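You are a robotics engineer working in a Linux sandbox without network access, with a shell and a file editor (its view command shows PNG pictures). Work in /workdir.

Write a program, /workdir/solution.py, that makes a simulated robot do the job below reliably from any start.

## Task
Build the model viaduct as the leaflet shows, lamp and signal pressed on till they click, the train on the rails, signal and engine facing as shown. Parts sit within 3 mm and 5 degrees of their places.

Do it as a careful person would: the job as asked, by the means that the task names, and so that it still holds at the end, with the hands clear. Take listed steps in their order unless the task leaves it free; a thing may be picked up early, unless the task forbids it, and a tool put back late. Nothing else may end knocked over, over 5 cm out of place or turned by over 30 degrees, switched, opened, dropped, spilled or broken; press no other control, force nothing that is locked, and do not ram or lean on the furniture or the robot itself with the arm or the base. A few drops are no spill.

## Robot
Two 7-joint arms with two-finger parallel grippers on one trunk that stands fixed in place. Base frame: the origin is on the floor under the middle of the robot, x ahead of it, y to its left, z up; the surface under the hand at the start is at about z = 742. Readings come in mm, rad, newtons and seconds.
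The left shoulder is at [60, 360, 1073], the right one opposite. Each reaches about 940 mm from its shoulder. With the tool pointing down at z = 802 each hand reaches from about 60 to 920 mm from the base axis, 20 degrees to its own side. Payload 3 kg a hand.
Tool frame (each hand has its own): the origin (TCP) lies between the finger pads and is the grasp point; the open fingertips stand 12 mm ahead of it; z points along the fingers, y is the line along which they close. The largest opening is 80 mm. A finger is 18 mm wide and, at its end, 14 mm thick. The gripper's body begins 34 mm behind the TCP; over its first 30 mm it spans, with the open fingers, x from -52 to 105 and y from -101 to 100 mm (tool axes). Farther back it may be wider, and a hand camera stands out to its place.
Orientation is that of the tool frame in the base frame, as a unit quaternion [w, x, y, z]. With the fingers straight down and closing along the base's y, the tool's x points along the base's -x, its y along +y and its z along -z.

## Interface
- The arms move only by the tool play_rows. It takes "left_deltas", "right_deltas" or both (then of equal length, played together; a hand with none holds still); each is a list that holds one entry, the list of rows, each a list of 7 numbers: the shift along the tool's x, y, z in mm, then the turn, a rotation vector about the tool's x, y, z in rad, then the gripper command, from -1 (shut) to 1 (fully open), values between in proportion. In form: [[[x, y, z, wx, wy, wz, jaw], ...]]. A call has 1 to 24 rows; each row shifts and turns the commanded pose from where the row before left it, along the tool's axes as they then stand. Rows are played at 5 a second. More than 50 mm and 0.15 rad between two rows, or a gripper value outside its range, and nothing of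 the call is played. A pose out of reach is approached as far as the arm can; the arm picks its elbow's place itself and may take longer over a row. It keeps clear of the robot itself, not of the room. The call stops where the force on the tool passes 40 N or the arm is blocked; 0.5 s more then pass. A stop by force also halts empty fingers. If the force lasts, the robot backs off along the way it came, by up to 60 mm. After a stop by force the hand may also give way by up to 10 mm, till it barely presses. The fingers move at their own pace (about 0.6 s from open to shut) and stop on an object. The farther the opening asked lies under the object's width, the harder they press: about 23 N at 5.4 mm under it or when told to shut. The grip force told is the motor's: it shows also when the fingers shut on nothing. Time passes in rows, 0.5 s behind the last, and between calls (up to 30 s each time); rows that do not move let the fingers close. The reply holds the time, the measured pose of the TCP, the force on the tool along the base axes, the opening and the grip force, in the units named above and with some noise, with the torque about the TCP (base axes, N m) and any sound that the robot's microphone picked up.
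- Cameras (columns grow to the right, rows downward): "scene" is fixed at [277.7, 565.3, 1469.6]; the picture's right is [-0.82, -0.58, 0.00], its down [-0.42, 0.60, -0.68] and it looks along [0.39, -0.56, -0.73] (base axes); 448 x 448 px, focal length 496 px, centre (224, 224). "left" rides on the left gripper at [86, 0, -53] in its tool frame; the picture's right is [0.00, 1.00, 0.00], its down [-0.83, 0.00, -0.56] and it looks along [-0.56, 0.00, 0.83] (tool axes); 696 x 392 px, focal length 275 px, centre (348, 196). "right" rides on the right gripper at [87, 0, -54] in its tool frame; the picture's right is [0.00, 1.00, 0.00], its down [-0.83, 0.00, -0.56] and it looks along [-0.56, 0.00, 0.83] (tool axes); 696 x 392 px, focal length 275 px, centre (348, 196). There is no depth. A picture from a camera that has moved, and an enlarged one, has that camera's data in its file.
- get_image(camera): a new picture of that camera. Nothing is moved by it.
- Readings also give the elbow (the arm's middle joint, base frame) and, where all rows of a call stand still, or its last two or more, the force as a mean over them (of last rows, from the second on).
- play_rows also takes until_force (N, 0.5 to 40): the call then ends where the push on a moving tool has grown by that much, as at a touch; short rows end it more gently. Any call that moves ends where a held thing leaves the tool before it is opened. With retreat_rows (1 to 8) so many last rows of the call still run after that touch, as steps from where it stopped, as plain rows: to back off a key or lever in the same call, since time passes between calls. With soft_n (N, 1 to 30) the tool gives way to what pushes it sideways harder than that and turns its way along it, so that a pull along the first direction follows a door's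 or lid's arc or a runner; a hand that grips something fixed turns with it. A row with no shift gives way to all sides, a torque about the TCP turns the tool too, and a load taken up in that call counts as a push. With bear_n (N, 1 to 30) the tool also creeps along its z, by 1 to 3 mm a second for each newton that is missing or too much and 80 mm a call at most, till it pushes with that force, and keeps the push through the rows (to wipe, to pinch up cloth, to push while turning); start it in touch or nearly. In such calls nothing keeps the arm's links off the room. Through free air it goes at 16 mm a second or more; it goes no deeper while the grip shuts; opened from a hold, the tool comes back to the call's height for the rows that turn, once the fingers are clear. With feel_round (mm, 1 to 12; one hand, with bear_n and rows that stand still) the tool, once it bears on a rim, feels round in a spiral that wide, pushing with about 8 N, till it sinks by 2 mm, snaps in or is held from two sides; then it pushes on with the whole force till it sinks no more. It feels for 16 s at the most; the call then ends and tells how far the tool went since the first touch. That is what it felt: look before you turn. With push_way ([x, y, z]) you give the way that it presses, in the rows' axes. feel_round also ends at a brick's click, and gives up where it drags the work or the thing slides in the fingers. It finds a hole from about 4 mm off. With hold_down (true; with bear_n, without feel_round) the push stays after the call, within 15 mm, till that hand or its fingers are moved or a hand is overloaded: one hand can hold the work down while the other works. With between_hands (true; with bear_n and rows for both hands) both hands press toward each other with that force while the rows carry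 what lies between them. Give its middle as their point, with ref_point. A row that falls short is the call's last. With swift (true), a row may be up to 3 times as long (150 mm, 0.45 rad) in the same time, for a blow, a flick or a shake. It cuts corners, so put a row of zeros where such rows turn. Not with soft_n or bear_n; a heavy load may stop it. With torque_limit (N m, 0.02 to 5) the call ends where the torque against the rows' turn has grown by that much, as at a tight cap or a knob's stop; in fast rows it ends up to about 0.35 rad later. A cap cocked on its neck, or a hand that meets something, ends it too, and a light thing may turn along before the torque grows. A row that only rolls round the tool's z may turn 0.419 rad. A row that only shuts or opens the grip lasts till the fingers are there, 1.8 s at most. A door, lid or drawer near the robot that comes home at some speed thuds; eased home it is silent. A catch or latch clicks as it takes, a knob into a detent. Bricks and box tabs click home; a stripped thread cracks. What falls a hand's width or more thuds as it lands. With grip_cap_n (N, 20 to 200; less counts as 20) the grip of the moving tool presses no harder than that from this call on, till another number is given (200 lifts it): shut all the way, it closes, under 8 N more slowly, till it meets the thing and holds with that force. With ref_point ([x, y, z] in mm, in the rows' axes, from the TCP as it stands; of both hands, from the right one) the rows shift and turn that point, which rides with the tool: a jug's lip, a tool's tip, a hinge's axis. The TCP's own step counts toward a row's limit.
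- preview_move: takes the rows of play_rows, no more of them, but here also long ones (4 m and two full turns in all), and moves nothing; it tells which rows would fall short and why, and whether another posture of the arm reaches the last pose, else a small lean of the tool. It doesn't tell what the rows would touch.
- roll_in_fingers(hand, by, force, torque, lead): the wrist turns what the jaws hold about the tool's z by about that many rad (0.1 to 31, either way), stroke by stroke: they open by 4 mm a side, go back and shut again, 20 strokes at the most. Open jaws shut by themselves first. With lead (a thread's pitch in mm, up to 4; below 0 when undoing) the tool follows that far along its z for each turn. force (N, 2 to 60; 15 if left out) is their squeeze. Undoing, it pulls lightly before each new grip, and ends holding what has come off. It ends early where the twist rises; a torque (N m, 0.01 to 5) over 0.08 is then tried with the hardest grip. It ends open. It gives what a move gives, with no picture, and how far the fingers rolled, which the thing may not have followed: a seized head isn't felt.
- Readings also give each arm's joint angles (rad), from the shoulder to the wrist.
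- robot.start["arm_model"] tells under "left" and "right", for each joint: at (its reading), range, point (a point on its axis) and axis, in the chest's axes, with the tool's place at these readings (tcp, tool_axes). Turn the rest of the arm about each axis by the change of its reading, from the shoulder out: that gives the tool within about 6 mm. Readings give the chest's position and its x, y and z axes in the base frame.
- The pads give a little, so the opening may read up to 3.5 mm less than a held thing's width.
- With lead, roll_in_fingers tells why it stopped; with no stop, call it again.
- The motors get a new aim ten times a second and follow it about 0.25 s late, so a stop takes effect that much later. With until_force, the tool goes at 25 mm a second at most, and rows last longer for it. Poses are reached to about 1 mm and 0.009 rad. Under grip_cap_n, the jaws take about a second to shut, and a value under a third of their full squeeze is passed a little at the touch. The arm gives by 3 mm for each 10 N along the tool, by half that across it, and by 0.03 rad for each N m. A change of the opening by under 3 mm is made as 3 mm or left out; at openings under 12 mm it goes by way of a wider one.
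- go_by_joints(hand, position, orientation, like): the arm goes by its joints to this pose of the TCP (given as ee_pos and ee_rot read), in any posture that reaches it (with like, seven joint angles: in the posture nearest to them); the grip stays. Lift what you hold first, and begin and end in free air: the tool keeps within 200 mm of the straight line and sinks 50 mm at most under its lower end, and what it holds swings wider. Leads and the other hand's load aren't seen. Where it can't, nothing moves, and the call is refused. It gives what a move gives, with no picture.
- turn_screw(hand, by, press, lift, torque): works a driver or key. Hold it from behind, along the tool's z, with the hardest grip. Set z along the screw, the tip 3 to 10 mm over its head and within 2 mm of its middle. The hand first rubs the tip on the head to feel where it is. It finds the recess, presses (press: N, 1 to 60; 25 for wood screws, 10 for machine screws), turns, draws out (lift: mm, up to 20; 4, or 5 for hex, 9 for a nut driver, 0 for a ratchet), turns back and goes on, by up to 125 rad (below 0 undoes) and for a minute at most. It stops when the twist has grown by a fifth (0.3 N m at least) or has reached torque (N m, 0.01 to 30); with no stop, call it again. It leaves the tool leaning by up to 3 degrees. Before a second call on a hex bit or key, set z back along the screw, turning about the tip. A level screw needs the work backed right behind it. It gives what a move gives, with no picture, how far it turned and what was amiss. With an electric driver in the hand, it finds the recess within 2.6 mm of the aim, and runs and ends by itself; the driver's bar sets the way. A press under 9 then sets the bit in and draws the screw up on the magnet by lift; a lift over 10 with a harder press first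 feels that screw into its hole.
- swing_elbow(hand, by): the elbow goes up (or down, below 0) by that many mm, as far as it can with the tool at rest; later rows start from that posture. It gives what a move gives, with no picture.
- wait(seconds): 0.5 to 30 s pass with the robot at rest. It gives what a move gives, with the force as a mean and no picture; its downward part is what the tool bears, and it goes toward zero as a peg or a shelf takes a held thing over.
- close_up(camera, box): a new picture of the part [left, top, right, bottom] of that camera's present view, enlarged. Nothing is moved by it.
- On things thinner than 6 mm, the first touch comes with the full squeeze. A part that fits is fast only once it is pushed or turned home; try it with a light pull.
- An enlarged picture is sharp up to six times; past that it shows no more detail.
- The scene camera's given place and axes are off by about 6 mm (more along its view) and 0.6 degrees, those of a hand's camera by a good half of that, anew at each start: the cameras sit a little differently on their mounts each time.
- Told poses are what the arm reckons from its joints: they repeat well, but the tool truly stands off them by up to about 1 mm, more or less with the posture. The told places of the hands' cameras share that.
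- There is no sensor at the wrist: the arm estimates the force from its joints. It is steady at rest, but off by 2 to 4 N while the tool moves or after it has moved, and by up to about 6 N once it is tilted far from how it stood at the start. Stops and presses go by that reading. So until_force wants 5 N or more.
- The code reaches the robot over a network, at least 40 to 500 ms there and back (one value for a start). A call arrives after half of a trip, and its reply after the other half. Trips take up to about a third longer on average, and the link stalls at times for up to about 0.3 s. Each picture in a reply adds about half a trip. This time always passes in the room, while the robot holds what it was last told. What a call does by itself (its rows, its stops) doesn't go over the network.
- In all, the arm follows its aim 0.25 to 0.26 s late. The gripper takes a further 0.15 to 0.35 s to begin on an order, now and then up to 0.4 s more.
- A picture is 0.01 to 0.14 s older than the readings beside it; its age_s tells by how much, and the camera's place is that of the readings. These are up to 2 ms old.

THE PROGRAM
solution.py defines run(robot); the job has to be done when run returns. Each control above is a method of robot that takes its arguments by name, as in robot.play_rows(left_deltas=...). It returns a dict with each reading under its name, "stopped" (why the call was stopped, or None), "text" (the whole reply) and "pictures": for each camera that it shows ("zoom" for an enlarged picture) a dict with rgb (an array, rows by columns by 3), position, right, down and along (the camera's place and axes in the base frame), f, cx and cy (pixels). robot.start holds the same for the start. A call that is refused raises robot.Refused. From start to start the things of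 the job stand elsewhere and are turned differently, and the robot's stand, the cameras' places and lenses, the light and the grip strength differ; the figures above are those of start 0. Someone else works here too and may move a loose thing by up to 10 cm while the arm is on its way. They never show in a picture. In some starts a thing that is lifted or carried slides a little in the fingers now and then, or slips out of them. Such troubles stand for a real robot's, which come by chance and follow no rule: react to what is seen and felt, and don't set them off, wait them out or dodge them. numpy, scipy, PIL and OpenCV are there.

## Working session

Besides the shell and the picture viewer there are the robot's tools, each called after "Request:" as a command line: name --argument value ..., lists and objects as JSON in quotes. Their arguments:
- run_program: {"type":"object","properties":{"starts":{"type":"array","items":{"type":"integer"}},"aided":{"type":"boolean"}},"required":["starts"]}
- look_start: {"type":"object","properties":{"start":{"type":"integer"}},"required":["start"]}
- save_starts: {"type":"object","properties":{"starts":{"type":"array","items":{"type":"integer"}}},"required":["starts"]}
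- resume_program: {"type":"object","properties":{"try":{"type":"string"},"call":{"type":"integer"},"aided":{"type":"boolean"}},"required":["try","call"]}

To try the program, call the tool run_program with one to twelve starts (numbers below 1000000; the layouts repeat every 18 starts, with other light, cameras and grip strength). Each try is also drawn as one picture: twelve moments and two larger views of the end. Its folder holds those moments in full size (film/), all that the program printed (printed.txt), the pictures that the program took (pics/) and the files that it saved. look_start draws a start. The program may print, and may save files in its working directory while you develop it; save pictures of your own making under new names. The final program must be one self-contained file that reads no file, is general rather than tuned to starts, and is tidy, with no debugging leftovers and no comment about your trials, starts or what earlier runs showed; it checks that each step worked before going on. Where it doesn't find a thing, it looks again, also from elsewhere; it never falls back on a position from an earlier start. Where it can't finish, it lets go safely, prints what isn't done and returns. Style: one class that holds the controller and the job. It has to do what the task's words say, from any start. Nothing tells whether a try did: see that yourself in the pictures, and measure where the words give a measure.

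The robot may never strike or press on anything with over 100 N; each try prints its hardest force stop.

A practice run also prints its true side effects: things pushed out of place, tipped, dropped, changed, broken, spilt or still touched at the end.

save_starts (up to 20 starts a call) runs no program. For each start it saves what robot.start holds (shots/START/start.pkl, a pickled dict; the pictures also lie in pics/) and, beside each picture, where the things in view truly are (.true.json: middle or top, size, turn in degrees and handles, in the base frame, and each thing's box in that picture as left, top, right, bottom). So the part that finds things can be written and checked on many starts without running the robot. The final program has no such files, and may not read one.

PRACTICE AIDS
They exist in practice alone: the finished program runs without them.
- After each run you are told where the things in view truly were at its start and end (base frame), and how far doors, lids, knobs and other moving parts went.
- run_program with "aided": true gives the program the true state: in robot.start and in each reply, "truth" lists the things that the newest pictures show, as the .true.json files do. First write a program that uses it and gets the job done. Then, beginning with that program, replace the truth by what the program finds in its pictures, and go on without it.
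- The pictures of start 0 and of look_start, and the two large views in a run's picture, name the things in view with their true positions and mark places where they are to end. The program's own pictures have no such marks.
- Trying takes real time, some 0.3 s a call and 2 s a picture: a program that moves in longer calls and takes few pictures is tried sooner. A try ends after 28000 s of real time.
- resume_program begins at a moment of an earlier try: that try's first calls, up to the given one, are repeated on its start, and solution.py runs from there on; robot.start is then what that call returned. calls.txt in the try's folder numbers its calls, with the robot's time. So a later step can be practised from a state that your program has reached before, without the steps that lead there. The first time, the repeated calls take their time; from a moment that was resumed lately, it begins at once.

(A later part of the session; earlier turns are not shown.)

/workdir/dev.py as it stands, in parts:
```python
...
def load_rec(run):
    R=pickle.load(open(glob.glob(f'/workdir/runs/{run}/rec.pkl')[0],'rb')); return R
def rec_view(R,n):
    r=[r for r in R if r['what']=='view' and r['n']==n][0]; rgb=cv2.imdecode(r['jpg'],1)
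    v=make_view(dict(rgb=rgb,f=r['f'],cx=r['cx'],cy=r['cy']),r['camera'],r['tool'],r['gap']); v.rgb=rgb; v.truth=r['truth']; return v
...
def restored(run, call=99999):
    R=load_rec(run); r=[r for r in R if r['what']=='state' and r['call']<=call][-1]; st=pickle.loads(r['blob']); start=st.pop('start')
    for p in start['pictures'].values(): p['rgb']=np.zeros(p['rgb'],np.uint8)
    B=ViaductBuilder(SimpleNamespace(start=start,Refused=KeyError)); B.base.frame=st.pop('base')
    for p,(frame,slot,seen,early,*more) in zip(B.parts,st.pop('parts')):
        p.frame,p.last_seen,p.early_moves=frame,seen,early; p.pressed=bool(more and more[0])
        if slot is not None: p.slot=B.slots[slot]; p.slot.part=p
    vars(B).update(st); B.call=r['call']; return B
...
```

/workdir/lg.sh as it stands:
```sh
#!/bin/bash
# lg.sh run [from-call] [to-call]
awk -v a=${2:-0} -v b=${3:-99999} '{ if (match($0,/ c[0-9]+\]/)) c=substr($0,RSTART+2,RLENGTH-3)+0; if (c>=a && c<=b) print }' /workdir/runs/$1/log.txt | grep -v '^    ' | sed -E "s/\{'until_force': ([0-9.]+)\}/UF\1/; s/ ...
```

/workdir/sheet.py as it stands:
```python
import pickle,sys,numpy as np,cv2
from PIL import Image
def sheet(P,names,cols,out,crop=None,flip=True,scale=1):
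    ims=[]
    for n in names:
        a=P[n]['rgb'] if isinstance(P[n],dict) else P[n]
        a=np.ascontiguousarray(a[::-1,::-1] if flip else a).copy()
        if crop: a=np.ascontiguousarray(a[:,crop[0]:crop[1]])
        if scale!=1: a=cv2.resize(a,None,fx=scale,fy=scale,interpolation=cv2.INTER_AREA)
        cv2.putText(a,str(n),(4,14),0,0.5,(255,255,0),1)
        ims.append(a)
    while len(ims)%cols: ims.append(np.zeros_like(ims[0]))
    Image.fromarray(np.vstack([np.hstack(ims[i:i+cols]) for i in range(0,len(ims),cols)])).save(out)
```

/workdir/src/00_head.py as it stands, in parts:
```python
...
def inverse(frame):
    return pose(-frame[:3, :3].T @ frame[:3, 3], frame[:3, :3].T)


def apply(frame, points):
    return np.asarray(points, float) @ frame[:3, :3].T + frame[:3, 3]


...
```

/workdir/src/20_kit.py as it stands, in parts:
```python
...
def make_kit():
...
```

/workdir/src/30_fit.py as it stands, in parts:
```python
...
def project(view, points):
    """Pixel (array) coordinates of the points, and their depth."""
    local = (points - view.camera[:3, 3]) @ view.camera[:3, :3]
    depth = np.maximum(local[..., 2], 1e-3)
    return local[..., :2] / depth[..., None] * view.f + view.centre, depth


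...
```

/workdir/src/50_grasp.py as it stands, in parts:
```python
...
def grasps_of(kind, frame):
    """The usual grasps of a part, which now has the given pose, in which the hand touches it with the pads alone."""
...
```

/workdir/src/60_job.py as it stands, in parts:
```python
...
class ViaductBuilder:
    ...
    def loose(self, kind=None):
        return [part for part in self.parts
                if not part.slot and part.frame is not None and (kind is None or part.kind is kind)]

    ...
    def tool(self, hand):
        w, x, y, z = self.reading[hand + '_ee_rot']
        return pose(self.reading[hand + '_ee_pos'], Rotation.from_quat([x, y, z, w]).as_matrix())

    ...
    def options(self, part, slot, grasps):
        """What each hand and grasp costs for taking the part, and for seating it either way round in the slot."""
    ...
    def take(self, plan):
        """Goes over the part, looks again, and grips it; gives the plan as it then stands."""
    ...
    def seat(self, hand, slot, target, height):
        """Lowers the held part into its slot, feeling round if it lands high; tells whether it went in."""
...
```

View /workdir/v/fit.png

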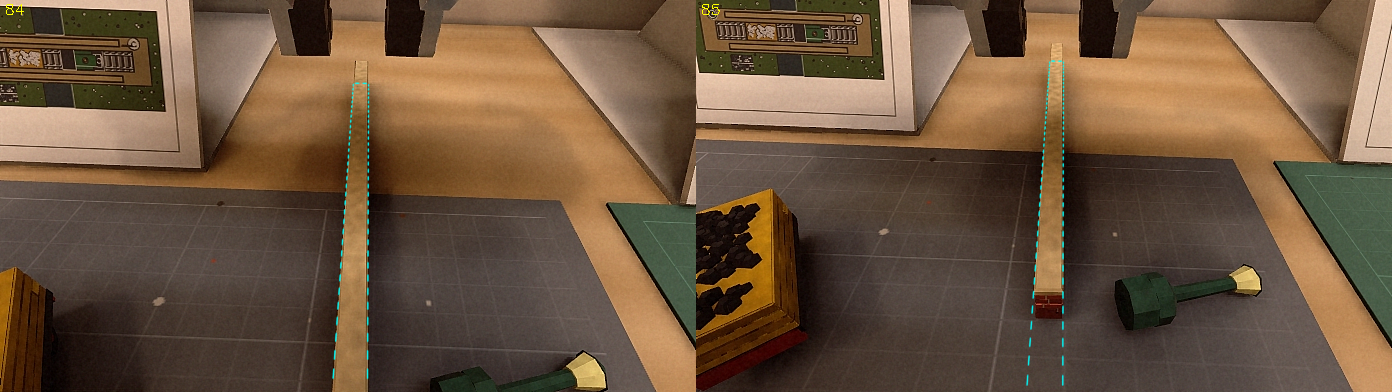

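```bash
cd /workdir; sed -n 1,215p src/50_grasp.py
```

```text
# ---------------------------------------------------------------- grasps and ways

# Per kind, best first: the axis along which the jaws close, the middle of the gripped faces, the width there,
# how far the fingertips reach past that middle, and how far toward the camera a long part is taken off its middle.
GRIPS = {
    'abutment': [(X, (5.45, 0, 76), 13, 9, 0), (Y, (5.45, 0, 76), 35.9, 9, 0), (Y, (-1, 0, 54.5), 44, 8, 0),
                 (X, (-1, 0, 54.5), 30, 8, 0), (Y, (0, 0, 30), 35.8, 8, 0), (X, (0, 0, 30), 23.8, 8, 0)],
    'pier': [(Y, (0, 0, 54.5), 44, 9, 0), (X, (0, 0, 54.5), 28, 9, 0),
             (Y, (0, 0, 30), 35.8, 7, 0), (X, (0, 0, 30), 19.8, 9, 0)],
    'hut': [(X, (0, 0, 17), 30, 8, 0), (Y, (0, 0, 17), 20.5, 8, 0)],
    'arch': [(Y, (0, 0, 34), 36, 10, 0), (X, (0, 0, 27), 69, 8, 0),
             (Y, (0, 0, 27), 36, 9, 24), (Y, (0, 0, 27), 36, 9, -24)],
    'deck': [(Y, (0, 0, 10), 58.2, 7, 18), (Y, (0, 0, 10), 58.2, 7, 0), (Y, (0, 0, 10), 58.2, 7, 34)],
    'track': [(Y, (0, 0, 7), 24.2, 2.2, 30), (Y, (0, 0, 7), 24.2, 2.2, 45), (Y, (0, 0, 7), 24.2, 2.2, 15)],
    'parapet': [(Y, (0, 0, 15.5), 8.2, 3, 18), (Y, (0, 0, 15.5), 8.2, 3, 34), (Y, (0, 0, 15.5), 8.2, 3, 0)],
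    'wagon': [(Y, (0, 0, 19), 23.9, 6, 0), (X, (0, 0, 18), 44.4, 6, 0)],
    'engine': [(Y, (-3, 0, 20), 24.2, 7, 0), (X, (0, 0, 20), 53.5, 7, 0)],
}
POST_WIDTH = 4.6
MOST_ROLL = 0.55
RELIEF_CORNER = np.array([-100, -900])


def make_grasp(frame, width, cost, from_top=False):
    """A grasp: the tool's pose in the part's frame, the width held, the opening to come and go with, and a cost.

    'taking' is the tool's pose before the fingers shut; it differs where they are to turn the part as they do.
    """
    return SimpleNamespace(frame=frame, taking=frame, width=width, opening=min(80, max(17, round(width + 9))),
                           cost=cost, from_top=from_top)


def grasp_from(axis, angle, middle, width, depth, ahead=0, cost=0.0):
    """The grasp that closes along an axis and comes from an angle about it off the part's top."""
    approach = turn(axis, angle) @ -Z
    rotation = np.column_stack([np.cross(axis, approach), axis, approach])
    cosine = max(abs(approach[2]), np.hypot(*approach[:2]))
    tips = (middle + ahead * np.sign(rotation[0, 0]) * X
            + approach * (depth - 9 * np.sqrt(max(0, 1 - cosine ** 2))) / cosine)
    return make_grasp(pose(tips - 12 * approach, rotation), width, cost, approach[2] < -0.85)


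def grasps_of(kind, frame):
    """The usual grasps of a part, which now has the given pose, in which the hand touches it with the pads alone."""
    grasps = [grasp_from(side * axis, side * angle, middle, width, depth, ahead, 0.4 * rank)
              for rank, (axis, middle, width, depth, ahead) in enumerate(GRIPS.get(kind.name, ()))
              for side in (1, -1) for angle in range(0, 360, 15)]
    if kind.name in POSTS:
        grasps += [grasp_from(turn(Z, heading) @ Y, angle, 27 * Z, POST_WIDTH, 10.2)
                   for heading in range(0, 360, 45) for angle in (0, -15, 15, -30, 30)]
        if frame[2, 2] < 0.7:
            grasps += grasps_of_lying_post(frame[2, :3])
    return [grasp for grasp in grasps if gap_between(HAND_BODY, grasp.frame, kind.skin, 4) > 3
            and gap_between(fingers(round(grasp.width) + 3), grasp.frame, kind.skin, 1) > 0.05]


def grasps_of_lying_post(up):
    """By the shaft, by the foot, and askew by the shaft so that the post swings round between the pads."""
    grasps = []
    for axis, side in product(unit(np.cross(Z, up)) * [[1], [-1]], (1, -1)):
        grasps += [grasp_from(axis, side * angle, 6 * Z, 15, 4) for angle in (45, 60, 75, 90)]
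        for angle, z in product((*range(54, 67, 3), 75, 90), (26, 30, 34)):
            grasps.append(grasp_from(axis, side * angle, z * Z, POST_WIDTH, 3.6))
            grasps[-1].opening += 22 * (angle < 70)
        for angle, skew in product((60, 70, 80), (-60, -45, -30, 30, 45, 60)):
            grasp = grasp_from(axis, side * angle, 29 * Z, POST_WIDTH, 3.6, cost=9 + abs(skew) / 12)
            grasp.taking = twisted(grasp.frame, np.r_[0, 0, 0, np.radians(skew) * up], 29 * Z)
            grasp.opening = round(24 + 0.6 * abs(skew))
            grasps.append(grasp)
    return grasps


def pinches_of(kind):
    """Makeshift grasps: between any two opposite faces, from all round, anywhere along the part, deep and shallow."""
    grasps, fine = [], face_samples(kind.solids, kind.planes, 2.0)
    for axis, angle in product((X, Y, Z), range(0, 360, 5)):
        approach = turn(axis, angle) @ np.roll(axis, 1)
        rotation = np.column_stack([np.cross(axis, approach), axis, approach])
        skin, faces, facing = kind.skin @ rotation, fine.points @ rotation, fine.normals @ axis
        for lever in (0, -4, 4, -8, 8, -13, 13, -20, 20, -30, 30, -42, 42, -54, 54):
            x = kind.centre @ rotation[:, 0] + lever
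            strip, near = skin[np.abs(skin[:, 0] - x) < 10], np.abs(faces[:, 0] - x) < 8.5
            flanks = [faces[near & (sign * facing > 0.95)] for sign in (-1, 1)]
            for tips in strip[:, 2].min() + np.array([5, 9, 14, 20, 28]) if len(strip) else ():
                sides = np.sort(strip[strip[:, 2] < tips + 0.5, 1])[[0, -1]]
                touched = [flank[(np.abs(flank[:, 1] - y) < 1) & (np.abs(flank[:, 2] - tips + 10) < 9.5)]
                           for flank, y in zip(flanks, sides)]
                area, width = 4 * min(map(len, touched)), sides[1] - sides[0]
                if area > 20 and width < 72 and np.linalg.norm((touched[0].mean(0) - touched[1].mean(0))[::2]) < 4:
                    frame = pose(rotation @ (x, sides.mean(), tips - 12), rotation)
                    reach = np.linalg.norm((touched[0].mean(0) - kind.centre @ rotation)[::2])
                    grasps += [make_grasp(tool, width, 1.5 + reach / 25 + 120 / area)
                               for tool in (frame, frame * (-1, -1, 1, 1))]
    return grasps


def ways_to_lie(kind):
    """The poses, about the origin, in which a part can safely be left on the table."""
    return [rest @ twin for rest in kind.rests for twin in kind.symmetry[:1 if abs(rest[2, 2]) > 0.9 else None]
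            if (kind.corners @ rest[2, :3]).max() + rest[2, 3] < 100]


def best_for_each_move(kind, grasps, costs):
    """The best few grasps for each move between places, given by their rows of costs, and the part's ways to lie."""
    lying = [posture_costs(kind, shifted(rest, TABLE_Z * Z), grasps) for rest in ways_to_lie(kind)]
    own = np.array([grasp.cost for grasp in grasps])
    totals = (a + b + own for a, b in combinations([*costs, *lying], 2))
    return [grasps[i] for i in sorted({i for total in totals for i in np.argsort(total)[:4] if np.isfinite(total[i])})]


def way_off(tool):
    """The direction nearest to straight up in which the open fingers slide off a part."""
    return unit(Z - tool[:3, 1] * tool[2, 1])


def crowding(tool, opening, cloud):
    """What it costs that the hand comes near the cloud on its way down to a pose; infinite if it may touch."""
    cost = 0.0
    for form, least, ample, rises in ((HAND_BODY, 3, 15, (0, 30)), (fingers(opening), 0.3, 5, (0, 12, 28))):
        gap = ample
        for rise in rises:
            gap = gap_between(form, shifted(tool, rise * way_off(tool)), cloud, gap)
            if gap < least:
                return np.inf
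        cost += 4 * (1 - gap / ample) ** 2
    return cost


def catches_neighbour(tool, grasp, cloud):
    """Whether the shut fingers graze something, on their way down, that the open ones would pass at a distance."""
    shut, wide = (min(gap_between(fingers(round(gap)), shifted(tool, rise * Z), cloud, 4) for rise in (0, 12))
                  for gap in (grasp.width, grasp.opening))
    return shut < min(2.5, wide - 1)


def share_hidden(tree, lens, points):
    """The share of the points that a cloud, given as a search tree, hides from a lens."""
    rays = lens + np.linspace(0, 0.8, 28)[:, None, None] * (points - lens)
    return np.isfinite(tree.query(rays, distance_upper_bound=2.8)[0]).any(0).mean()


def tools_for(frame, grasps):
    return frame @ np.array([grasp.frame for grasp in grasps]).reshape(-1, 4, 4)


def posture_costs(kind, frame, grasps):
    """What it costs, per grasp, that the hand leans and comes near the table; infinite where that goes too far."""
    tools = tools_for(frame, grasps)
    lean = np.degrees(np.arccos((-tools[:, 2, 2]).clip(-1, 1)))
    sunk = min(0, height_over_table(kind, frame))
    headroom = height_over_table(HAND_BODY, tools) - sunk
    fair = (lean < 68) & (np.abs(tools[:, 2, 1]) < MOST_ROLL) & (headroom > 3.5)
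    for i in np.flatnonzero(fair):
        fair[i] = height_over_table(fingers(grasps[i].opening), tools[i]) - sunk > 0.3
    return np.where(fair, (lean / 25) ** 2 + 4 * (1 - headroom / 15).clip(0) ** 2, np.inf)


def reach_costs(arm, tools):
    """What it costs that the arm nears its limits or twists its forearm, at and above tool poses; may be infinite."""
    angles, room, joints = solve_arm(arm, np.concatenate([tools, tools + 50 * np.outer([0, 0, 1, 0], [0, 0, 0, 1])]))
    room = np.where(joints[:, 5, 0] > 270, room, -1).reshape(2, -1).min(0)
    twist = np.abs(angles[:, 4]).reshape(2, -1).max(0)
    return np.where(room > 0.06, 3 * (1 - room / 0.35).clip(0) ** 2 + 12 * (twist - 1.1).clip(0) ** 2, np.inf)


def grasp_costs(arms, kind, frame, grasps, cloud, seating=False):
    """The cost, per hand and grasp, of taking or leaving a part at a pose; infinite where that can't be done.

    For seating a part the shut fingers also have to keep clear, and the camera has to see it from just above.
    """
    tools = tools_for(frame, grasps)
    costs = np.tile(posture_costs(kind, frame, grasps), (len(arms), 1))
    fair = np.isfinite(costs[0])
    if not fair.any():
        return costs
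    costs[:, fair] += [reach_costs(arm, tools[fair]) for arm in arms]
    cloud = cloud[np.linalg.norm(cloud - frame[:3, 3], axis=1) < 330 + kind.radius]
    tree = cKDTree(cloud) if seating else None
    skin = apply(shifted(frame, 12 * Z), kind.faces.points[::len(kind.faces.points) // 24])
    with_part = np.vstack([cloud, apply(frame, kind.skin)])
    for i in np.flatnonzero(np.isfinite(costs).any(0)):
        costs[:, i] += crowding(tools[i], grasps[i].opening, with_part)
        if seating and np.isfinite(costs[:, i]).any():
            unseen = share_hidden(tree, apply(tools[i], LENS) + 12 * Z, skin)
            costs[:, i] += np.inf if catches_neighbour(tools[i], grasps[i], cloud) else 12 * unseen ** 2
    return costs


def seating_cost(kind, grasp):
    """What it costs to seat a part with a grasp: train and posts are best held with the jaws across the viaduct."""
    across = grasp.frame[1, 1] ** 2
    if kind.name in POSTS:
        return 7 * (1 - across) if grasp.from_top else np.inf
    return np.inf if kind.name in TRAIN and across < 0.9 else 0


def stages_at(spot, kind, frame, cloud):
    """The poses in which a part, which now has the given pose, could be left at a spot."""
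    if kind.name in POSTS:
        as_it_lies = shifted(frame, -np.r_[apply(frame, kind.centre)[:2], TABLE_Z + height_over_table(kind, frame)])
        rests = [kind.rests[0], as_it_lies] if frame[2, 2] < 0.7 else kind.rests[:1]
    else:
        rests = ways_to_lie(kind)
    stages = [pose(spot, turn(Z, heading)) @ rest for rest in rests for heading in range(0, 360, 30)]
    return [stage for stage in stages
            if gap_between(kind, stage, cloud, 20) >= 20 and apply(stage, kind.corners)[:, 0].min() > 330]


def part_way(start, end, share, spin=0):
    """The pose at a share of the straight way between two, with so many more full rolls of the tool on all of it."""
    rotation = Rotation.from_rotvec(share * rotation_between(start, end)).as_matrix()
    return pose(start[:3, 3] + share * (end[:3, 3] - start[:3, 3]),
                rotation @ start[:3, :3] @ turn(Z, share * 360 * spin))
```

```bash
cd /workdir; export OMP_NUM_THREADS=1 OPENBLAS_NUM_THREADS=1; cat > d61.py <<'E'
from dev import *
kit=make_kit()
for run in sorted(glob.glob('runs/03[5-8]_*')):
    b=os.path.basename(run)
    try: R=load_rec(b)
    except Exception as e: continue
    V={r['n']:r for r in R if r['what']=='view'}
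    out=[]
    for r in R:
        if r['what'] in('loose','load') and r['name'] in('parapet','track'):
            v=V[r['n']]; k=kit[r['name']]
            vw=SimpleNamespace(camera=v['camera'],f=v['f'],centre=np.array([v['cx'],v['cy']])-.5)
            L=k.high[0]; ends=apply(r['frame'],np.array([[-L,0,k.high[2]],[L,0,k.high[2]]]))
            px=project(vw,ends)[0]; rows=np.sort(px[:,1])
            off=inverse(r['frame'])@v['tool']
            key=(r['what'],r['name'])
            if r['what']=='loose': out.append(f"| {r['name'][:3]} L{r['n']}:{rows[0]:.0f}/{rows[1]:.0f}"); first=True
            elif first: out.append(f"H{r['n']}:{rows[0]:.0f}/{rows[1]:.0f} a{off[0,3]*np.sign(off[0,0]):.0f} l{np.degrees(np.arcsin(off[2,0])):.0f}"); first=False
    print(b[:3],b[9:],' '.join(out))
E
python d61.py
```

```text
035 62 | tra L62:37/359 H63:118/438 a31 l0 | par L66:-98/323 | par L67:-151/318 | par L68:111/350 | par L69:-113/321 | par L73:50/340 | par L74:-105/323 | par L75:44/339 | par L76:-22/331 H77:63/351 a3 l-15 | par L80:-11/333 | par L84:29/362 H85:37/447 a-1 l13
035 63 | tra L60:33/361 H61:91/435 a30 l0 | par L64:25/363 H65:13/447 a-3 l15 | par L69:-48/329 H70:41/350 a5 l-14
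035 64 
035 65 | tra L63:35/364 | tra L67:34/360 H68:95/420 a31 l0 | par L71:-29/331 | par L75:33/364 | par L79:-58/331 H80:27/343 a3 l-15 | par L83:33/363 H84:31/429 a-0 l15
035 66 | tra L64:34/363 H65:92/423 a30 l-0 | par L68:-57/329 H69:39/344 a3 l-15 | par L72:-157/319 | par L73:-202/313 | par L74:-21/333 H75:13/346 a-0 l-14
035 67 | tra L93:35/360 H94:110/433 a30 l0 | par L97:50/359 | par L115:2/331 | par L116:-37/329 H117:29/357 a-2 l-15 | par L120:-3/335 H121:29/350 a-1 l-14
035 68 | tra L86:36/359 H87:110/430 a30 l0 | par L90:31/362 H91:37/435 a-3 l16 | par L94:30/361 H95:33/443 a-3 l15
036 67 | tra L31:43/360 H32:88/456 a43 l-0
037 64 | tra L72:38/363 H73:109/428 a29 l-0 | par L76:29/363 H77:35/438 a-3 l14 | par L80:-20/331 H81:71/349 a3 l-15
037 67 | tra L84:33/360 H85:111/442 a31 l0 | par L88:-49/330 H89:51/356 a3 l-15 | par L92:-26/331 | par L96:23/362 H97:18/459 a-4 l15
037 69 | tra L77:39/364 H78:111/431 a31 l0 | par L81:30/364 H82:35/437 a-3 l16 | par L85:26/361 H86:31/438 a-3 l14
037 70 | tra L82:32/361 H83:114/443 a29 l-0 | par L86:55/363 H87:28/461 a-4 l15 | par L90:26/363 H91:38/470 a-2 l16
037 71 | tra L71:31/363 H72:105/431 a30 l0 | par L75:31/364 H76:28/445 a-3 l15 | par L79:26/358 H80:-69/351 a-70 l40
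037 72 | tra L86:23/359 H87:103/432 a29 l1 | par L90:23/360 H91:18/439 a-3 l15 | par L94:-32/333 H95:42/346 a4 l-14
037 73 | tra L78:38/364 H79:108/440 a32 l0 | par L82:49/357 H83:15/454 a-3 l14 | par L86:25/363 H87:17/459 a-3 l15
038 74 | tra L80:29/361 H81:135/433 a36 l0 | par L84:34/363 H85:38/447 a-3 l17 | par L88:24/360 H89:32/436 a-3 l14
038 75 | tra L80:34/359 H81:111/435 a30 l-0 | par L84:27/362 H85:17/423 a-4 l14 | par L88:27/362 H89:19/429 a-3 l14
038 76 | tra L78:33/361 H79:85/426 a30 l0 | par L82:32/364 H83:19/427 a-3 l15 | par L86:27/363 H87:12/437 a-4 l16
038 77 | tra L74:37/361 H75:100/427 a30 l-0 | par L78:-84/329 H79:13/352 a2 l-15 | par L82:-47/333 H83:33/357 a3 l-15
038 78 | tra L70:30/358 H71:116/430 a29 l-0 | par L74:24/361 H75:38/448 a-4 l16 | par L79:107/351 H80:319/361 a40 l-30
038 79 | tra L77:32/364 H78:90/436 a30 l-0 | par L81:-36/333 H82:3/352 a2 l-14 | par L85:-43/332 H86:11/356 a2 l-14
038 80 | tra L80:36/362 H81:105/425 a30 l-0 | par L84:-226/308 | par L85:-21/330 H86:53/343 a2 l-15 | par L94:-16/332 H95:51/346 a3 l-13 | par L98:43/356 H99:-2/455 a-4 l14
```

```bash
cd /workdir; export OMP_NUM_THREADS=1 OPENBLAS_NUM_THREADS=1; sed -n 1,24p src/30_fit.py; cat > d62.py <<'E'
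from dev import *
kit=make_kit(); R=load_rec('038_start80'); k=kit['parapet']
print(k.high,k.centre)
for r in R:
    if r['what'] in('loose','load') and r['n'] in (84,85,86,98,99):
        v=rec_view(R,r['n']); L=85
        ends=apply(r['frame'],np.array([[-L,0,18.4],[L,0,18.4]]))
        print(r['n'],v.f,v.centre,project(v,ends),ends, v.camera[:3,3], v.tool[:3,3], v.tool[:3,2])
E
python d62.py
```

```text
# ---------------------------------------------------------------- fitting a shape to pictures

def project(view, points):
    """Pixel (array) coordinates of the points, and their depth."""
    local = (points - view.camera[:3, 3]) @ view.camera[:3, :3]
    depth = np.maximum(local[..., 2], 1e-3)
    return local[..., :2] / depth[..., None] * view.f + view.centre, depth


def in_picture(view, pixels, margin=0):
    size = np.array(view.image.shape[1::-1]) - 1
    return ((pixels > margin) & (pixels < size - margin)).all(-1)


def log_light(rgb):
    return np.log(rgb.astype(np.float32) + 25)


def lookup(image, pixels):
    grid = pixels.reshape(len(pixels), -1, 2).astype(np.float32)
    values = cv2.remap(image, grid, None, cv2.INTER_LINEAR, borderMode=cv2.BORDER_REPLICATE)
    return values.reshape(pixels.shape[:-1] + image.shape[2:])


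[85.   4.1 18.4] [0.  0.  9.2]
84 337.1 [325.8 240.1] (array([[ 353.75, -225.91],
       [ 334.51,  308.18]]), array([ 55.08, 182.15])) [[ 742.15 -360.93  759.7 ]
 [ 912.07 -355.73  758.48]] [ 752.3  -363.18  853.21] [ 851.04 -356.97  817.95] [ 0.24 -0.   -0.97]
85 336.0 [327.7 239.2] (array([[347.56, -21.26],
       [334.86, 330.35]]), array([ 73.24, 201.6 ])) [[ 742.94 -360.69  759.61]
 [ 912.86 -355.64  758.65]] [ 725.45 -363.37  850.68] [ 824.63 -357.19  816.7 ] [ 0.25 -0.   -0.97]
86 274.7 [347.5 195.5] (array([[373.71,  53.14],
       [354.6 , 343.45]]), array([ 40.55, 168.6 ])) [[ 657.9  -208.    897.5 ]
 [ 653.97  -38.05  897.61]] [ 661.15 -224.69  940.07] [ 655.89 -125.33  906.44] [ 0.    0.26 -0.97]
98 274.7 [347.5 195.5] (array([[349.14,  42.69],
       [345.92, 355.65]]), array([112.  , 168.27])) [[ 333.54 -325.35  757.22]
 [ 481.49 -241.62  757.96]] [ 351.59 -314.25  883.62] [ 410.23 -281.67  815.57] [-0.21 -0.13 -0.97]
99 274.7 [347.5 195.5] (array([[346.01,  -2.2 ],
       [344.15, 455.19]]), array([ 62.95, 121.06])) [[ 606.85   62.57  898.08]
 [ 611.39 -107.36  896.41]] [607.05  40.78 972.52] [609.57 -26.08 904.29] [ 0.    0.25 -0.97]
```

```bash
cd /workdir; sed -n 561,735p src/60_job.py
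```

```text
    def cloud_at_turn(self, slot, part):
        """What will stand about the part when the slot's turn has come."""
        earlier = [other for other in self.slots[:slot.number] if not other.part]
        used = [other for other in self.parts if not other.slot and other.kind is not slot.kind
                and any(other.kind is step.kind for step in earlier)]
        return np.vstack([self.cloud([part, *used]),
                          *(apply(self.base.frame @ step.place, step.kind.skin) for step in earlier)])

    def free_spots(self, kind, cloud, aside=False):
        """Level spots, on the mat or before it, with much room about them, the best first: in the middle, or aside."""
        near, right, far, left = self.mat
        spots = [np.array([x, y, TABLE_Z - 2 * (x < near)])
                 for x in np.arange(near - 115, far - 40, 25) for y in range(-330, 331, 30)
                 if (abs(x - near) > kind.radius or kind.radius > 70)
                 and right + 40 < y < left - 70 - kind.radius and 375 < x < 720]
        cloud = cloud[::5]

        def worth(spot):
            room = (np.linalg.norm(cloud[:, :2] - spot[:2], axis=1) - 0.9 * (cloud[:, 2] - TABLE_Z).clip(0, 80)).min()
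            detour = np.hypot(spot[0] - 500, abs(spot[1]) - 250 * aside)
            return min(room, 50 + kind.radius) - (0.3 if aside else 0.12) * detour

        chosen = []
        for spot in sorted(spots, key=worth, reverse=True):
            if all(np.linalg.norm(spot - other) > (50 if kind.name in POSTS else 90) for other in chosen):
                chosen.append(spot)
        return chosen[:14 if kind.name in POSTS else 6]

    def costs_at(self, kind, frame, grasps, cloud, seating=False):
        return grasp_costs(list(self.arms.values()), kind, frame, grasps, cloud, seating)

    def take_costs(self, part, grasps, cloud):
        takings = [SimpleNamespace(frame=grasp.taking, opening=grasp.opening) for grasp in grasps]
        return self.costs_at(part.kind, part.frame, takings, cloud)

    def options(self, part, slot, grasps):
        """What each hand and grasp costs for taking the part, and for seating it either way round in the slot."""
        kind, later = part.kind, self.cloud_at_turn(slot, part)
        twins = kind.symmetry if kind.name != 'lamp' else [pose()]
        unfit = [seating_cost(kind, grasp) for grasp in grasps]
        seat = [1.5 * self.costs_at(kind, self.base.frame @ slot.place @ twin, grasps, later, True) + unfit
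                for twin in twins]
        return SimpleNamespace(part=part, slot=slot, grasps=grasps, twins=twins, seat=np.array(seat), later=later,
                               take=self.take_costs(part, grasps, self.cloud([part])))

    def grasps_for(self, part, slot, makeshift):
        """The part's usual grasps, and if asked for the best makeshift ones too."""
        grasps = grasps_of(part.kind, part.frame)
        if makeshift:
            options = self.options(part, slot, part.kind.pinches())
            grasps += best_for_each_move(part.kind, options.grasps, np.vstack([options.take, *options.seat]))
        return grasps

    def plan(self, options, spot=None, early=False):
        """The best next move of a part toward its slot, by way of the spot if need be; an early one ends there."""
        part, twins, leave = options.part, options.twins, options.seat.copy()
        unrest = 2 * max(0, self.mishaps[options.slot.number] - 1)
        own = [grasp.cost for grasp in options.grasps] + unrest * self.random.random(len(options.grasps))
        ends = [self.base.frame @ options.slot.place @ twin for twin in twins]
        if spot is not None:
            cloud = np.vstack([self.cloud([part]), options.later]) if early else self.cloud([part])
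            stages = stages_at(spot, part.kind, part.frame, cloud)
            between = [self.costs_at(part.kind, stage, options.grasps, cloud) for stage in stages]
            between = np.reshape(between, (-1, *options.take.shape))
            for _ in range(4):
                onward = (between + own + leave.min(0)).min((1, 2), keepdims=True)
                onward = onward.clip(0, 99) if early else onward
                leave = np.concatenate([options.seat, between + REGRASP_COST + onward])
            ends += stages
        leave[:early * len(twins)] = np.inf
        total = leave + options.take + own
        end, hand, grasp = np.unravel_index(total.argmin(), total.shape)
        twin = twins[end] if end < len(twins) else None
        return SimpleNamespace(cost=total.min(), part=part, slot=options.slot, early=early, hand=HANDS[hand],
                               grasp=options.grasps[grasp], meeting=None, end=ends[end], twin=twin)

    def best_plan(self, parts, slot, early=False):
        """The cheapest next move of any of the parts toward the slot, with usual grasps if they will do; or None."""
        cheapest = partial(min, key=lambda plan: plan.cost)
        post = slot.kind.name in POSTS
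        best, enough = SimpleNamespace(cost=np.inf), REGRASP_COST * (3.5 if post else 2.2)
        for makeshift in (False, True)[:1 if post else 2]:
            choices = [self.options(part, slot, self.grasps_for(part, slot, makeshift)) for part in parts]
            choices = [options for options in choices if np.isfinite(options.take.min())]
            best = cheapest([best, *(self.plan(options, early=early) for options in choices)])
            for options in choices if best.cost > REGRASP_COST + 5 else ():
                cloud = np.vstack([self.cloud([options.part]), options.later])
                for spot in self.free_spots(slot.kind, cloud, early and not post):
                    if not early or post or np.linalg.norm(spot[:2] - options.part.frame[:2, 3]) > 60:
                        best = cheapest(best, self.plan(options, spot, early))
                    if best.cost < enough:
                        return best
            if best.cost < enough:
                break
        if np.isfinite(best.cost):
            return best
        return cheapest(filter(None, (self.plan_hand_over(part, slot) for part in parts)), default=None)

    def plan_hand_over(self, part, slot):
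        """A move in which a part that can't be turned upright on the table is passed from one hand to the other."""
        kind, cloud = part.kind, self.cloud([part])
        if part.frame[2, 2] > 0.8 or kind.radius < 70:
            return None
        grasps = kind.pinches()
        own = np.array([grasp.cost for grasp in grasps])
        take = self.costs_at(kind, part.frame, grasps, cloud) + own
        takers = varied(grasps, posture_costs(kind, pose(TABLE_Z * Z), grasps) + own)
        pairs = [(cost + more - 4 * first.frame[:3, 2] @ second.frame[:3, 2], giver, first, second)
                 for giver in (0, 1) for cost, first in varied(grasps, take[giver]) for more, second in takers
                 if np.linalg.norm(first.frame[:3, 3] - second.frame[:3, 3]) > 60
                 and first.frame[:3, 2] @ second.frame[:3, 2] > -0.993]
        pairs = (pair for pair in sorted(pairs, key=lambda pair: pair[0]) if hands_apart(*pair[2:], 20))
        stages = [stage for spot in self.free_spots(kind, cloud)
                  for stage in stages_at(spot, kind, part.frame, cloud) if stage[2, 2] > 0.9]
        for cost, giver, first, second in islice(pairs, 100):
            meeting = meeting_pose(self.arms.values(), kind, (first, second)[::1 - 2 * giver], cloud)
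            if meeting is None:
                continue
            leave = [self.costs_at(kind, stage, [second], cloud)[1 - giver, 0] for stage in stages]
            if np.isfinite(min(leave, default=np.inf)):
                return SimpleNamespace(cost=cost, part=part, slot=slot, early=False, hand=HANDS[giver], grasp=first,
                                       meeting=meeting, second=second, end=stages[np.argmin(leave)], twin=None)
        return None

    def cheapest_take(self, part, cloud):
        grasps = grasps_of(part.kind, part.frame)
        return (self.take_costs(part, grasps, cloud) + [grasp.cost for grasp in grasps]).min()

    def last_slot_for(self, part):
        return [slot for slot in self.slots if slot.kind is part.kind and not slot.part][-1]

    def move_aside(self, part):
        return self.best_plan([part], self.last_slot_for(part), early=True) if part.early_moves < 3 else None

    def clear_away(self, part, slot):
        return self.best_plan([part], slot) if part.kind is slot.kind else self.move_aside(part)

    def lift_out(self, slot):
        """A move that takes the slot's part out again, which then no longer counts as built in; or None."""
        part = slot.part
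        self.unseat(part)
        plan = self.move_aside(part)
        if plan is None:
            self.enter(part, slot)
        return plan

    def dig_out(self, part):
        """A move that lifts out one of the built parts between which a loose one lies out of reach; or None."""
        if np.isfinite(self.take_costs(part, part.kind.pinches(), self.cloud([part])).min()):
            return None
        free = [slot.part for slot in self.built() if slot.kind.name not in POSTS and not self.bears_others(slot)]
        for group in (*combinations(free, 1), *combinations(free, 2)):
            if np.isfinite(self.cheapest_take(part, self.cloud([part, *group]))):
                if plan := self.lift_out(group[0].slot):
                    return plan
        return None

    def dismantle(self):
        """A move that lifts off the part that was built in last."""
        slot = self.built()[-1]
        plan = None if slot.part.pressed else self.lift_out(slot)
        if plan is None:
            raise RuntimeError(f'the {slot.kind.name} is in the way and cannot be lifted off')
        return plan

    def rescue(self, part, slot):
        """A move for a part that has fallen on the model or that the growing model would shut in; else None."""
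        if part.pressed:
            return None
        if self.on_model(apply(part.frame, part.kind.centre)):
            return self.clear_away(part, slot) or self.dig_out(part)
        if part.kind is not slot.kind and np.linalg.norm(part.frame[:2, 3] - self.base.frame[:2, 3]) < 330:
            later = self.cheapest_take(part, self.cloud_at_turn(self.last_slot_for(part), part))
            if later > 6 and self.cheapest_take(part, self.cloud([part])) < later - 2:
                return self.move_aside(part)
```

```bash
cd /workdir; export OMP_NUM_THREADS=1 OPENBLAS_NUM_THREADS=1; cat > d63.py <<'E'
from dev import *
B=restored('038_start80',570); slot=B.slots[11]; part=B.loose(slot.kind)[0]
gs=grasps_of(part.kind,part.frame); o=B.options(part,slot,gs)
for i,g in enumerate(gs):
    if g.frame[2,2]<-0.8:
        print(np.round(g.frame[0,3]*np.sign(g.frame[0,0])),np.round(np.degrees(np.arcsin(g.frame[2,0]))),g.cost,np.round(g.frame[2,3],1),o.take[:,i],o.seat[:,:,i].ravel())
E
python d63.py; sed -n 60,150p src/10_solids.py
```

```text
18.0 0.0 0.0 24.5 [0.06 1.29] [inf inf inf inf]
15.0 15.0 0.0 26.4 [0.41 0.49] [inf inf inf inf]
11.0 30.0 0.0 27.4 [1.48 1.48] [ inf 7.36 7.43 7.43]
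25.0 -30.0 0.0 27.4 [inf inf] [7.43  inf  inf 7.36]
21.0 -15.0 0.0 26.4 [1.06  inf] [inf inf inf inf]
18.0 0.0 0.0 24.5 [0.06 0.41] [inf inf inf inf]
21.0 -15.0 0.0 26.4 [0.41 0.41] [inf inf inf inf]
25.0 -30.0 0.0 27.4 [1.48 1.48] [ inf 7.36 7.43  inf]
11.0 30.0 0.0 27.4 [1.51  inf] [7.43 7.43  inf 7.36]
15.0 15.0 0.0 26.4 [0.42 1.68] [inf inf inf inf]
34.0 0.0 0.4 24.5 [0.06 1.84] [inf inf inf inf]
31.0 15.0 0.4 26.4 [0.41 0.67] [inf inf inf inf]
27.0 30.0 0.4 27.4 [1.48 1.48] [7.38 7.36 7.43 7.43]
41.0 -30.0 0.4 27.4 [inf inf] [7.43  inf  inf 7.36]
37.0 -15.0 0.4 26.4 [1.21  inf] [inf inf inf inf]
34.0 0.0 0.4 24.5 [0.06 0.22] [inf inf inf inf]
37.0 -15.0 0.4 26.4 [0.41 0.41] [inf inf inf inf]
41.0 -30.0 0.4 27.4 [1.48 1.48] [ inf 7.36 7.43  inf]
27.0 30.0 0.4 27.4 [1.51  inf] [7.43 7.43 7.38 7.36]
31.0 15.0 0.4 26.4 [0.42 1.23] [inf inf inf inf]
-0.0 0.0 0.8 24.5 [0.06 0.78] [inf inf inf inf]
-3.0 15.0 0.8 26.4 [0.41 0.41] [5.07 5.07 7.74 5.1 ]
-7.0 30.0 0.8 27.4 [1.48 1.48] [ inf 5.67 5.73 5.73]
7.0 -30.0 0.8 27.4 [inf inf] [5.74  inf  inf 5.68]
3.0 -15.0 0.8 26.4 [0.91 2.32] [5.1   inf  inf 5.07]
0.0 0.0 0.8 24.5 [0.06 0.78] [inf inf inf inf]
3.0 -15.0 0.8 26.4 [0.41 0.41] [ inf 5.07 5.1   inf]
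7.0 -30.0 0.8 27.4 [1.48 1.48] [ inf 5.68 5.74  inf]
-7.0 30.0 0.8 27.4 [1.51  inf] [5.73 5.73  inf 5.67]
-3.0 15.0 0.8 26.4 [0.42 2.32] [7.74 5.1  5.07 5.07]
def clearance(planes, points):
    """Distance of each point from each solid: below zero inside, somewhat too small near corners."""
    flat = planes.reshape(-1, 4)
    return (points @ flat[:, :3].T + flat[:, 3]).reshape(len(points), *planes.shape[:2]).max(2)


def hidden(planes, points, eye, skin=0.25):
    """Which points have a solid between them and the eye."""
    flat = planes.reshape(-1, 4)
    size = (len(points), *planes.shape[:2])
    ray = unit(eye - points)
    height = ((points + skin * ray) @ flat[:, :3].T + flat[:, 3] + 0.02).reshape(size)
    slope = (ray @ flat[:, :3].T).reshape(size)
    crossing = -height / np.where(np.abs(slope) < 1e-9, 1e-9, slope)
    enter = np.where(slope <= -1e-9, crossing, 0).max(2).clip(0)
    leave = np.where(slope > -1e-9, crossing, np.inf).min(2)
    return (enter < np.minimum(leave, np.linalg.norm(eye - points, axis=1)[:, None])).any(1)


def edge_samples(solids, planes, spacing):
    """Short pieces of the edges that show: middle, half length as a vector, both face normals, crispness."""
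    def occupant(points):
        inside = clearance(planes, points) < 0
        return np.where(inside.any(1), inside.argmax(1), -1)

    rows, source = [], []
    for number, s in enumerate(solids):
        for i, j, f, g in s.edges:
            a, b = s.points[i], s.points[j]
            count = max(1, round(np.linalg.norm(b - a) / spacing))
            share = (np.arange(count) + 0.5) / count
            middles = a + np.outer(share, b - a)
            normals = s.planes[[f, g], :3]
            buried, seamless, repainted = np.ones(count, bool), np.zeros(count, bool), np.zeros(count, bool)
            for face, normal, other in ((f, *normals), (g, *normals[::-1])):
                onward = 0.2 * unit(other - normal * (other @ normal))
                covered = occupant(middles - onward + 0.05 * normal) >= 0
                buried &= covered
                beyond = occupant(middles + onward - 0.05 * normal)
                flush = (beyond >= 0) & (occupant(middles + onward + 0.05 * normal) < 0) & ~covered
                for k in np.flatnonzero(flush):
                    neighbour = solids[beyond[k]]
                    same = neighbour.paints[np.argmax(neighbour.planes[:, :3] @ normal)] == s.paints[face]
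                    seamless[k] |= same or beyond[k] < number
                    repainted[k] |= not same
            crisp = 1.0 if s.paints[f] != s.paints[g] else 0.5 * (normals[0] @ normals[1] < 0.5)
            for k in np.flatnonzero(~buried & ~seamless):
                rows.append([*middles[k], *(b - a) * 0.42 / count, *normals.ravel(), max(crisp, repainted[k])])
                source.append((number, i, j, share[k]))
    rows = np.array(rows)
    return SimpleNamespace(points=rows[:, :3], half=rows[:, 3:6], normals=rows[:, 6:12].reshape(-1, 2, 3),
                           crisp=rows[:, 12], source=source)


def face_samples(solids, planes, spacing):
    """Evenly strewn points of the outer surface, shuffled, with normal and paint."""
    random = np.random.default_rng(0)
    points, normals, paints = [], [], []
    for s in solids:
        for f, plane in enumerate(s.planes):
            corners = s.points[s.on_plane[:, f]]
            u = unit(corners[1] - corners[0])
            axes = np.array([u, np.cross(plane[:3], u)])
            flat = (corners - corners[0]) @ axes.T
            grid = np.array(list(product(*(np.arange(low + spacing * random.random(), high, spacing)
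                                           for low, high in zip(flat.min(0), flat.max(0)))))).reshape(-1, 2)
            spots = corners[0] + grid @ axes
            spots = spots[(spots @ s.planes[:, :3].T + s.planes[:, 3]).max(1) < 1e-3]
            spots = spots[clearance(planes, spots + 0.1 * plane[:3]).min(1) > 0]
            points += list(spots)
            normals += [plane[:3]] * len(spots)
            paints += [s.paints[f]] * len(spots)
    order = random.permutation(len(points))
    points, normals, paints = (np.array(column)[order] for column in (points, normals, paints))
    return SimpleNamespace(points=points, normals=normals, paints=paints)


def body(solids):
    """Just enough of a shape to block a view or bump into things."""
    corners = np.vstack([s.points for s in solids])
    low, high = corners.min(0), corners.max(0)
    return SimpleNamespace(solids=solids, planes=stack_planes(solids), corners=corners, low=low, high=high,
                           centre=(low + high) / 2, radius=np.linalg.norm(high - low) / 2)


def shape(solids, spacing):
    """A body with samples of its edges and faces, so that it can be fitted to pictures."""
    form = body(solids)
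    form.edges = edge_samples(solids, form.planes, spacing)
    form.faces = face_samples(solids, form.planes, spacing * 0.8)
    form.skin = np.vstack([form.corners, form.edges.points, face_samples(solids, form.planes, spacing * 1.1).points])
```

```bash
cd /workdir; for r in runs/03[578]_*; do b=$(basename $r); echo -n "${b:9}: "; W=200 ./lg.sh $b | awk '/PLAN/{k=$3; n=1} /play/{if (match($0,/t=[0-9]+ \[[^]]*\]/)) {s=substr($0,RSTART,RLENGTH); gsub(/[]\[]/," ",s); m=split(s,a," "); z=a[4]}} /landed/{if (k=="parapet") {if (n) printf "| "; n=0; c++; if (c<14) printf "%.1f(%.1f) ", $3, z-870}} /MISHAP/{if (k=="parapet") {printf "M "; c=0}}'; echo; done
```

```text
62: M | 1.3(10.9) 2.1(11.7) -0.7(8.9) M | -2.1(8.1) -0.3(9.9) -1.6(8.6) 
63: | -0.2(7.3) 2.2(9.7) -0.1(7.4) | -0.5(8.5) 2.3(11.3) -0.7(8.3) 
64: 
65: M M | -0.3(8.1) 2.2(10.6) -0.5(7.9) | -0.9(8.0) 1.5(10.4) -0.8(8.1) 
66: | 0.5(8.3) 2.9(10.7) 0.4(8.2) | -0.1(7.5) 2.7(10.3) -0.2(7.4) 
67: M | 1.5(7.2) 2.7(8.4) 1.5(7.2) 1.5(7.2) 2.5(8.2) 1.3(7.0) | 2.1(11.6) 2.4(11.8) 2.2(11.7) -0.3(9.2) 
68: | -2.8(7.9) -0.5(10.2) -2.6(8.1) | 0.6(7.5) 2.6(9.5) 0.8(7.7) 
64: | 1.0(7.7) 3.5(10.2) 0.7(7.4) | -0.1(7.8) -0.1(7.8) 2.3(10.2) 2.4(10.3) -0.3(7.6) 
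67: | -0.2(10.3) 2.5(13.0) -0.2(10.3) M | -0.3(7.8) 2.2(10.3) -0.3(7.8) 
69: | -3.7(7.3) -1.2(9.8) -3.8(7.2) | -0.2(8.4) 1.9(10.5) -0.4(8.2) 
70: | -0.6(7.3) 1.3(9.2) -0.6(7.3) | 0.0(7.2) 1.5(8.7) 0.3(7.5) 1.9(9.1) 0.4(7.6) 
71: | 1.0(7.2) 3.6(9.8) 1.1(7.3) | -0.3(7.8) 4.4(12.5) -0.2(7.9) 4.4(12.5) 4.6(12.7) -1.3(7.7) 3.3(12.3) -1.2(7.8) 
72: | -0.8(8.4) 1.6(10.8) -1.0(8.2) | -0.5(8.5) 2.2(11.2) -0.5(8.5) 
73: | 0.4(8.7) 0.3(8.6) 2.8(11.1) 2.7(11.0) 0.5(8.8) | 2.0(8.6) 3.0(9.6) 2.1(8.7) 3.2(9.8) 1.8(8.4) 
74: | 0.6(9.2) 2.7(11.3) 0.3(8.9) | -0.5(8.2) 1.3(10.0) -0.6(8.1) 
75: | -2.4(7.6) -0.0(10.0) -2.5(7.5) | -0.5(7.4) 1.9(9.8) -0.7(7.2) 
76: | 0.1(8.3) 2.9(11.1) -0.0(8.2) | -0.2(7.9) 2.1(10.2) -0.2(7.9) 
77: | 1.2(8.7) 3.5(11.0) 0.8(8.3) | 0.9(7.5) 3.0(9.6) 0.9(7.5) 
78: | 0.2(7.7) 1.6(9.1) 0.4(7.9) 1.9(9.4) 0.3(7.8) | 2.9(9.5) 3.3(9.9) 2.0(8.6) 1.9(8.5) 
79: | -1.0(9.8) 1.7(12.5) -1.1(9.7) | -0.4(10.7) 2.6(13.7) -0.4(10.7) 
80: | 2.9(10.5) 2.8(10.4) 2.9(10.5) 2.8(10.4) 2.8(10.4) 2.7(10.3) 2.7(10.3) 2.8(10.4) 2.6(10.2) 2.6(10.2) 2.7(10.3) 2.8(10.4) 2.8(10.4) M | -0.5(10.0) -0.2(10.3) -0.7(9.8) -3.3(7.2) | 2.1(8.2) 2.2(8.3) 2.0(8.1) 2.1(8.2) 2.1(8.2) 1.8(7.9) 2.1(8.2) 1.9(8.0) 4.4(10.5) 
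```

```bash
cd /workdir; export OMP_NUM_THREADS=1 OPENBLAS_NUM_THREADS=1; cat > d64.py <<'E'
from dev import *
kit=make_kit()
for run in sorted(glob.glob('runs/03[5-8]_*')):
    b=os.path.basename(run)
    try: R=load_rec(b)
    except Exception as e: continue
    out=[]; last=None; grp={}
    for r in R:
        if r['what']=='built' and r['name'] in('parapet','track'):
            grp.setdefault(r['n'],[]).append(r)
    for n,rs in grp.items():
        if len(rs)<3: continue
        tr=[r for r in rs if r['name']=='track'][0]
        s=[]
        for r in rs:
            if r['name']=='parapet':
                rel=inverse(tr['frame'])@r['frame']; e=apply(rel,np.array([[-85,0,0],[85,0,0]])); e=e[np.argsort(e[:,0])]
                s.append(f"x{rel[0,3]:+.1f} z{e[0,2]+1:+.1f}/{e[1,2]+1:+.1f}")
        out.append(' '.join(s))
    print(b[:3],b[9:],' | '.join(out[-4:]))
E
python d64.py
```

```text
035 62 
035 63 
035 64 
035 65 
035 66 
035 67 x+3.1 z+0.3/-0.4 x+0.2 z-0.6/-1.7 | x-1.1 z+0.9/+0.5 x-0.1 z-0.2/+0.3 | x-0.3 z+0.2/+0.4 x+0.4 z-1.4/-0.5
035 68 
036 67 
037 64 
037 67 
037 69 
037 70 
037 71 
037 72 
037 73 
038 74 
038 75 x+0.4 z+3.1/+3.1 x+0.4 z+0.9/-0.6 | x-0.9 z+1.6/+0.1 x-0.8 z-0.1/-0.0
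038 76 
038 77 
038 78 
038 79 
038 80 
```

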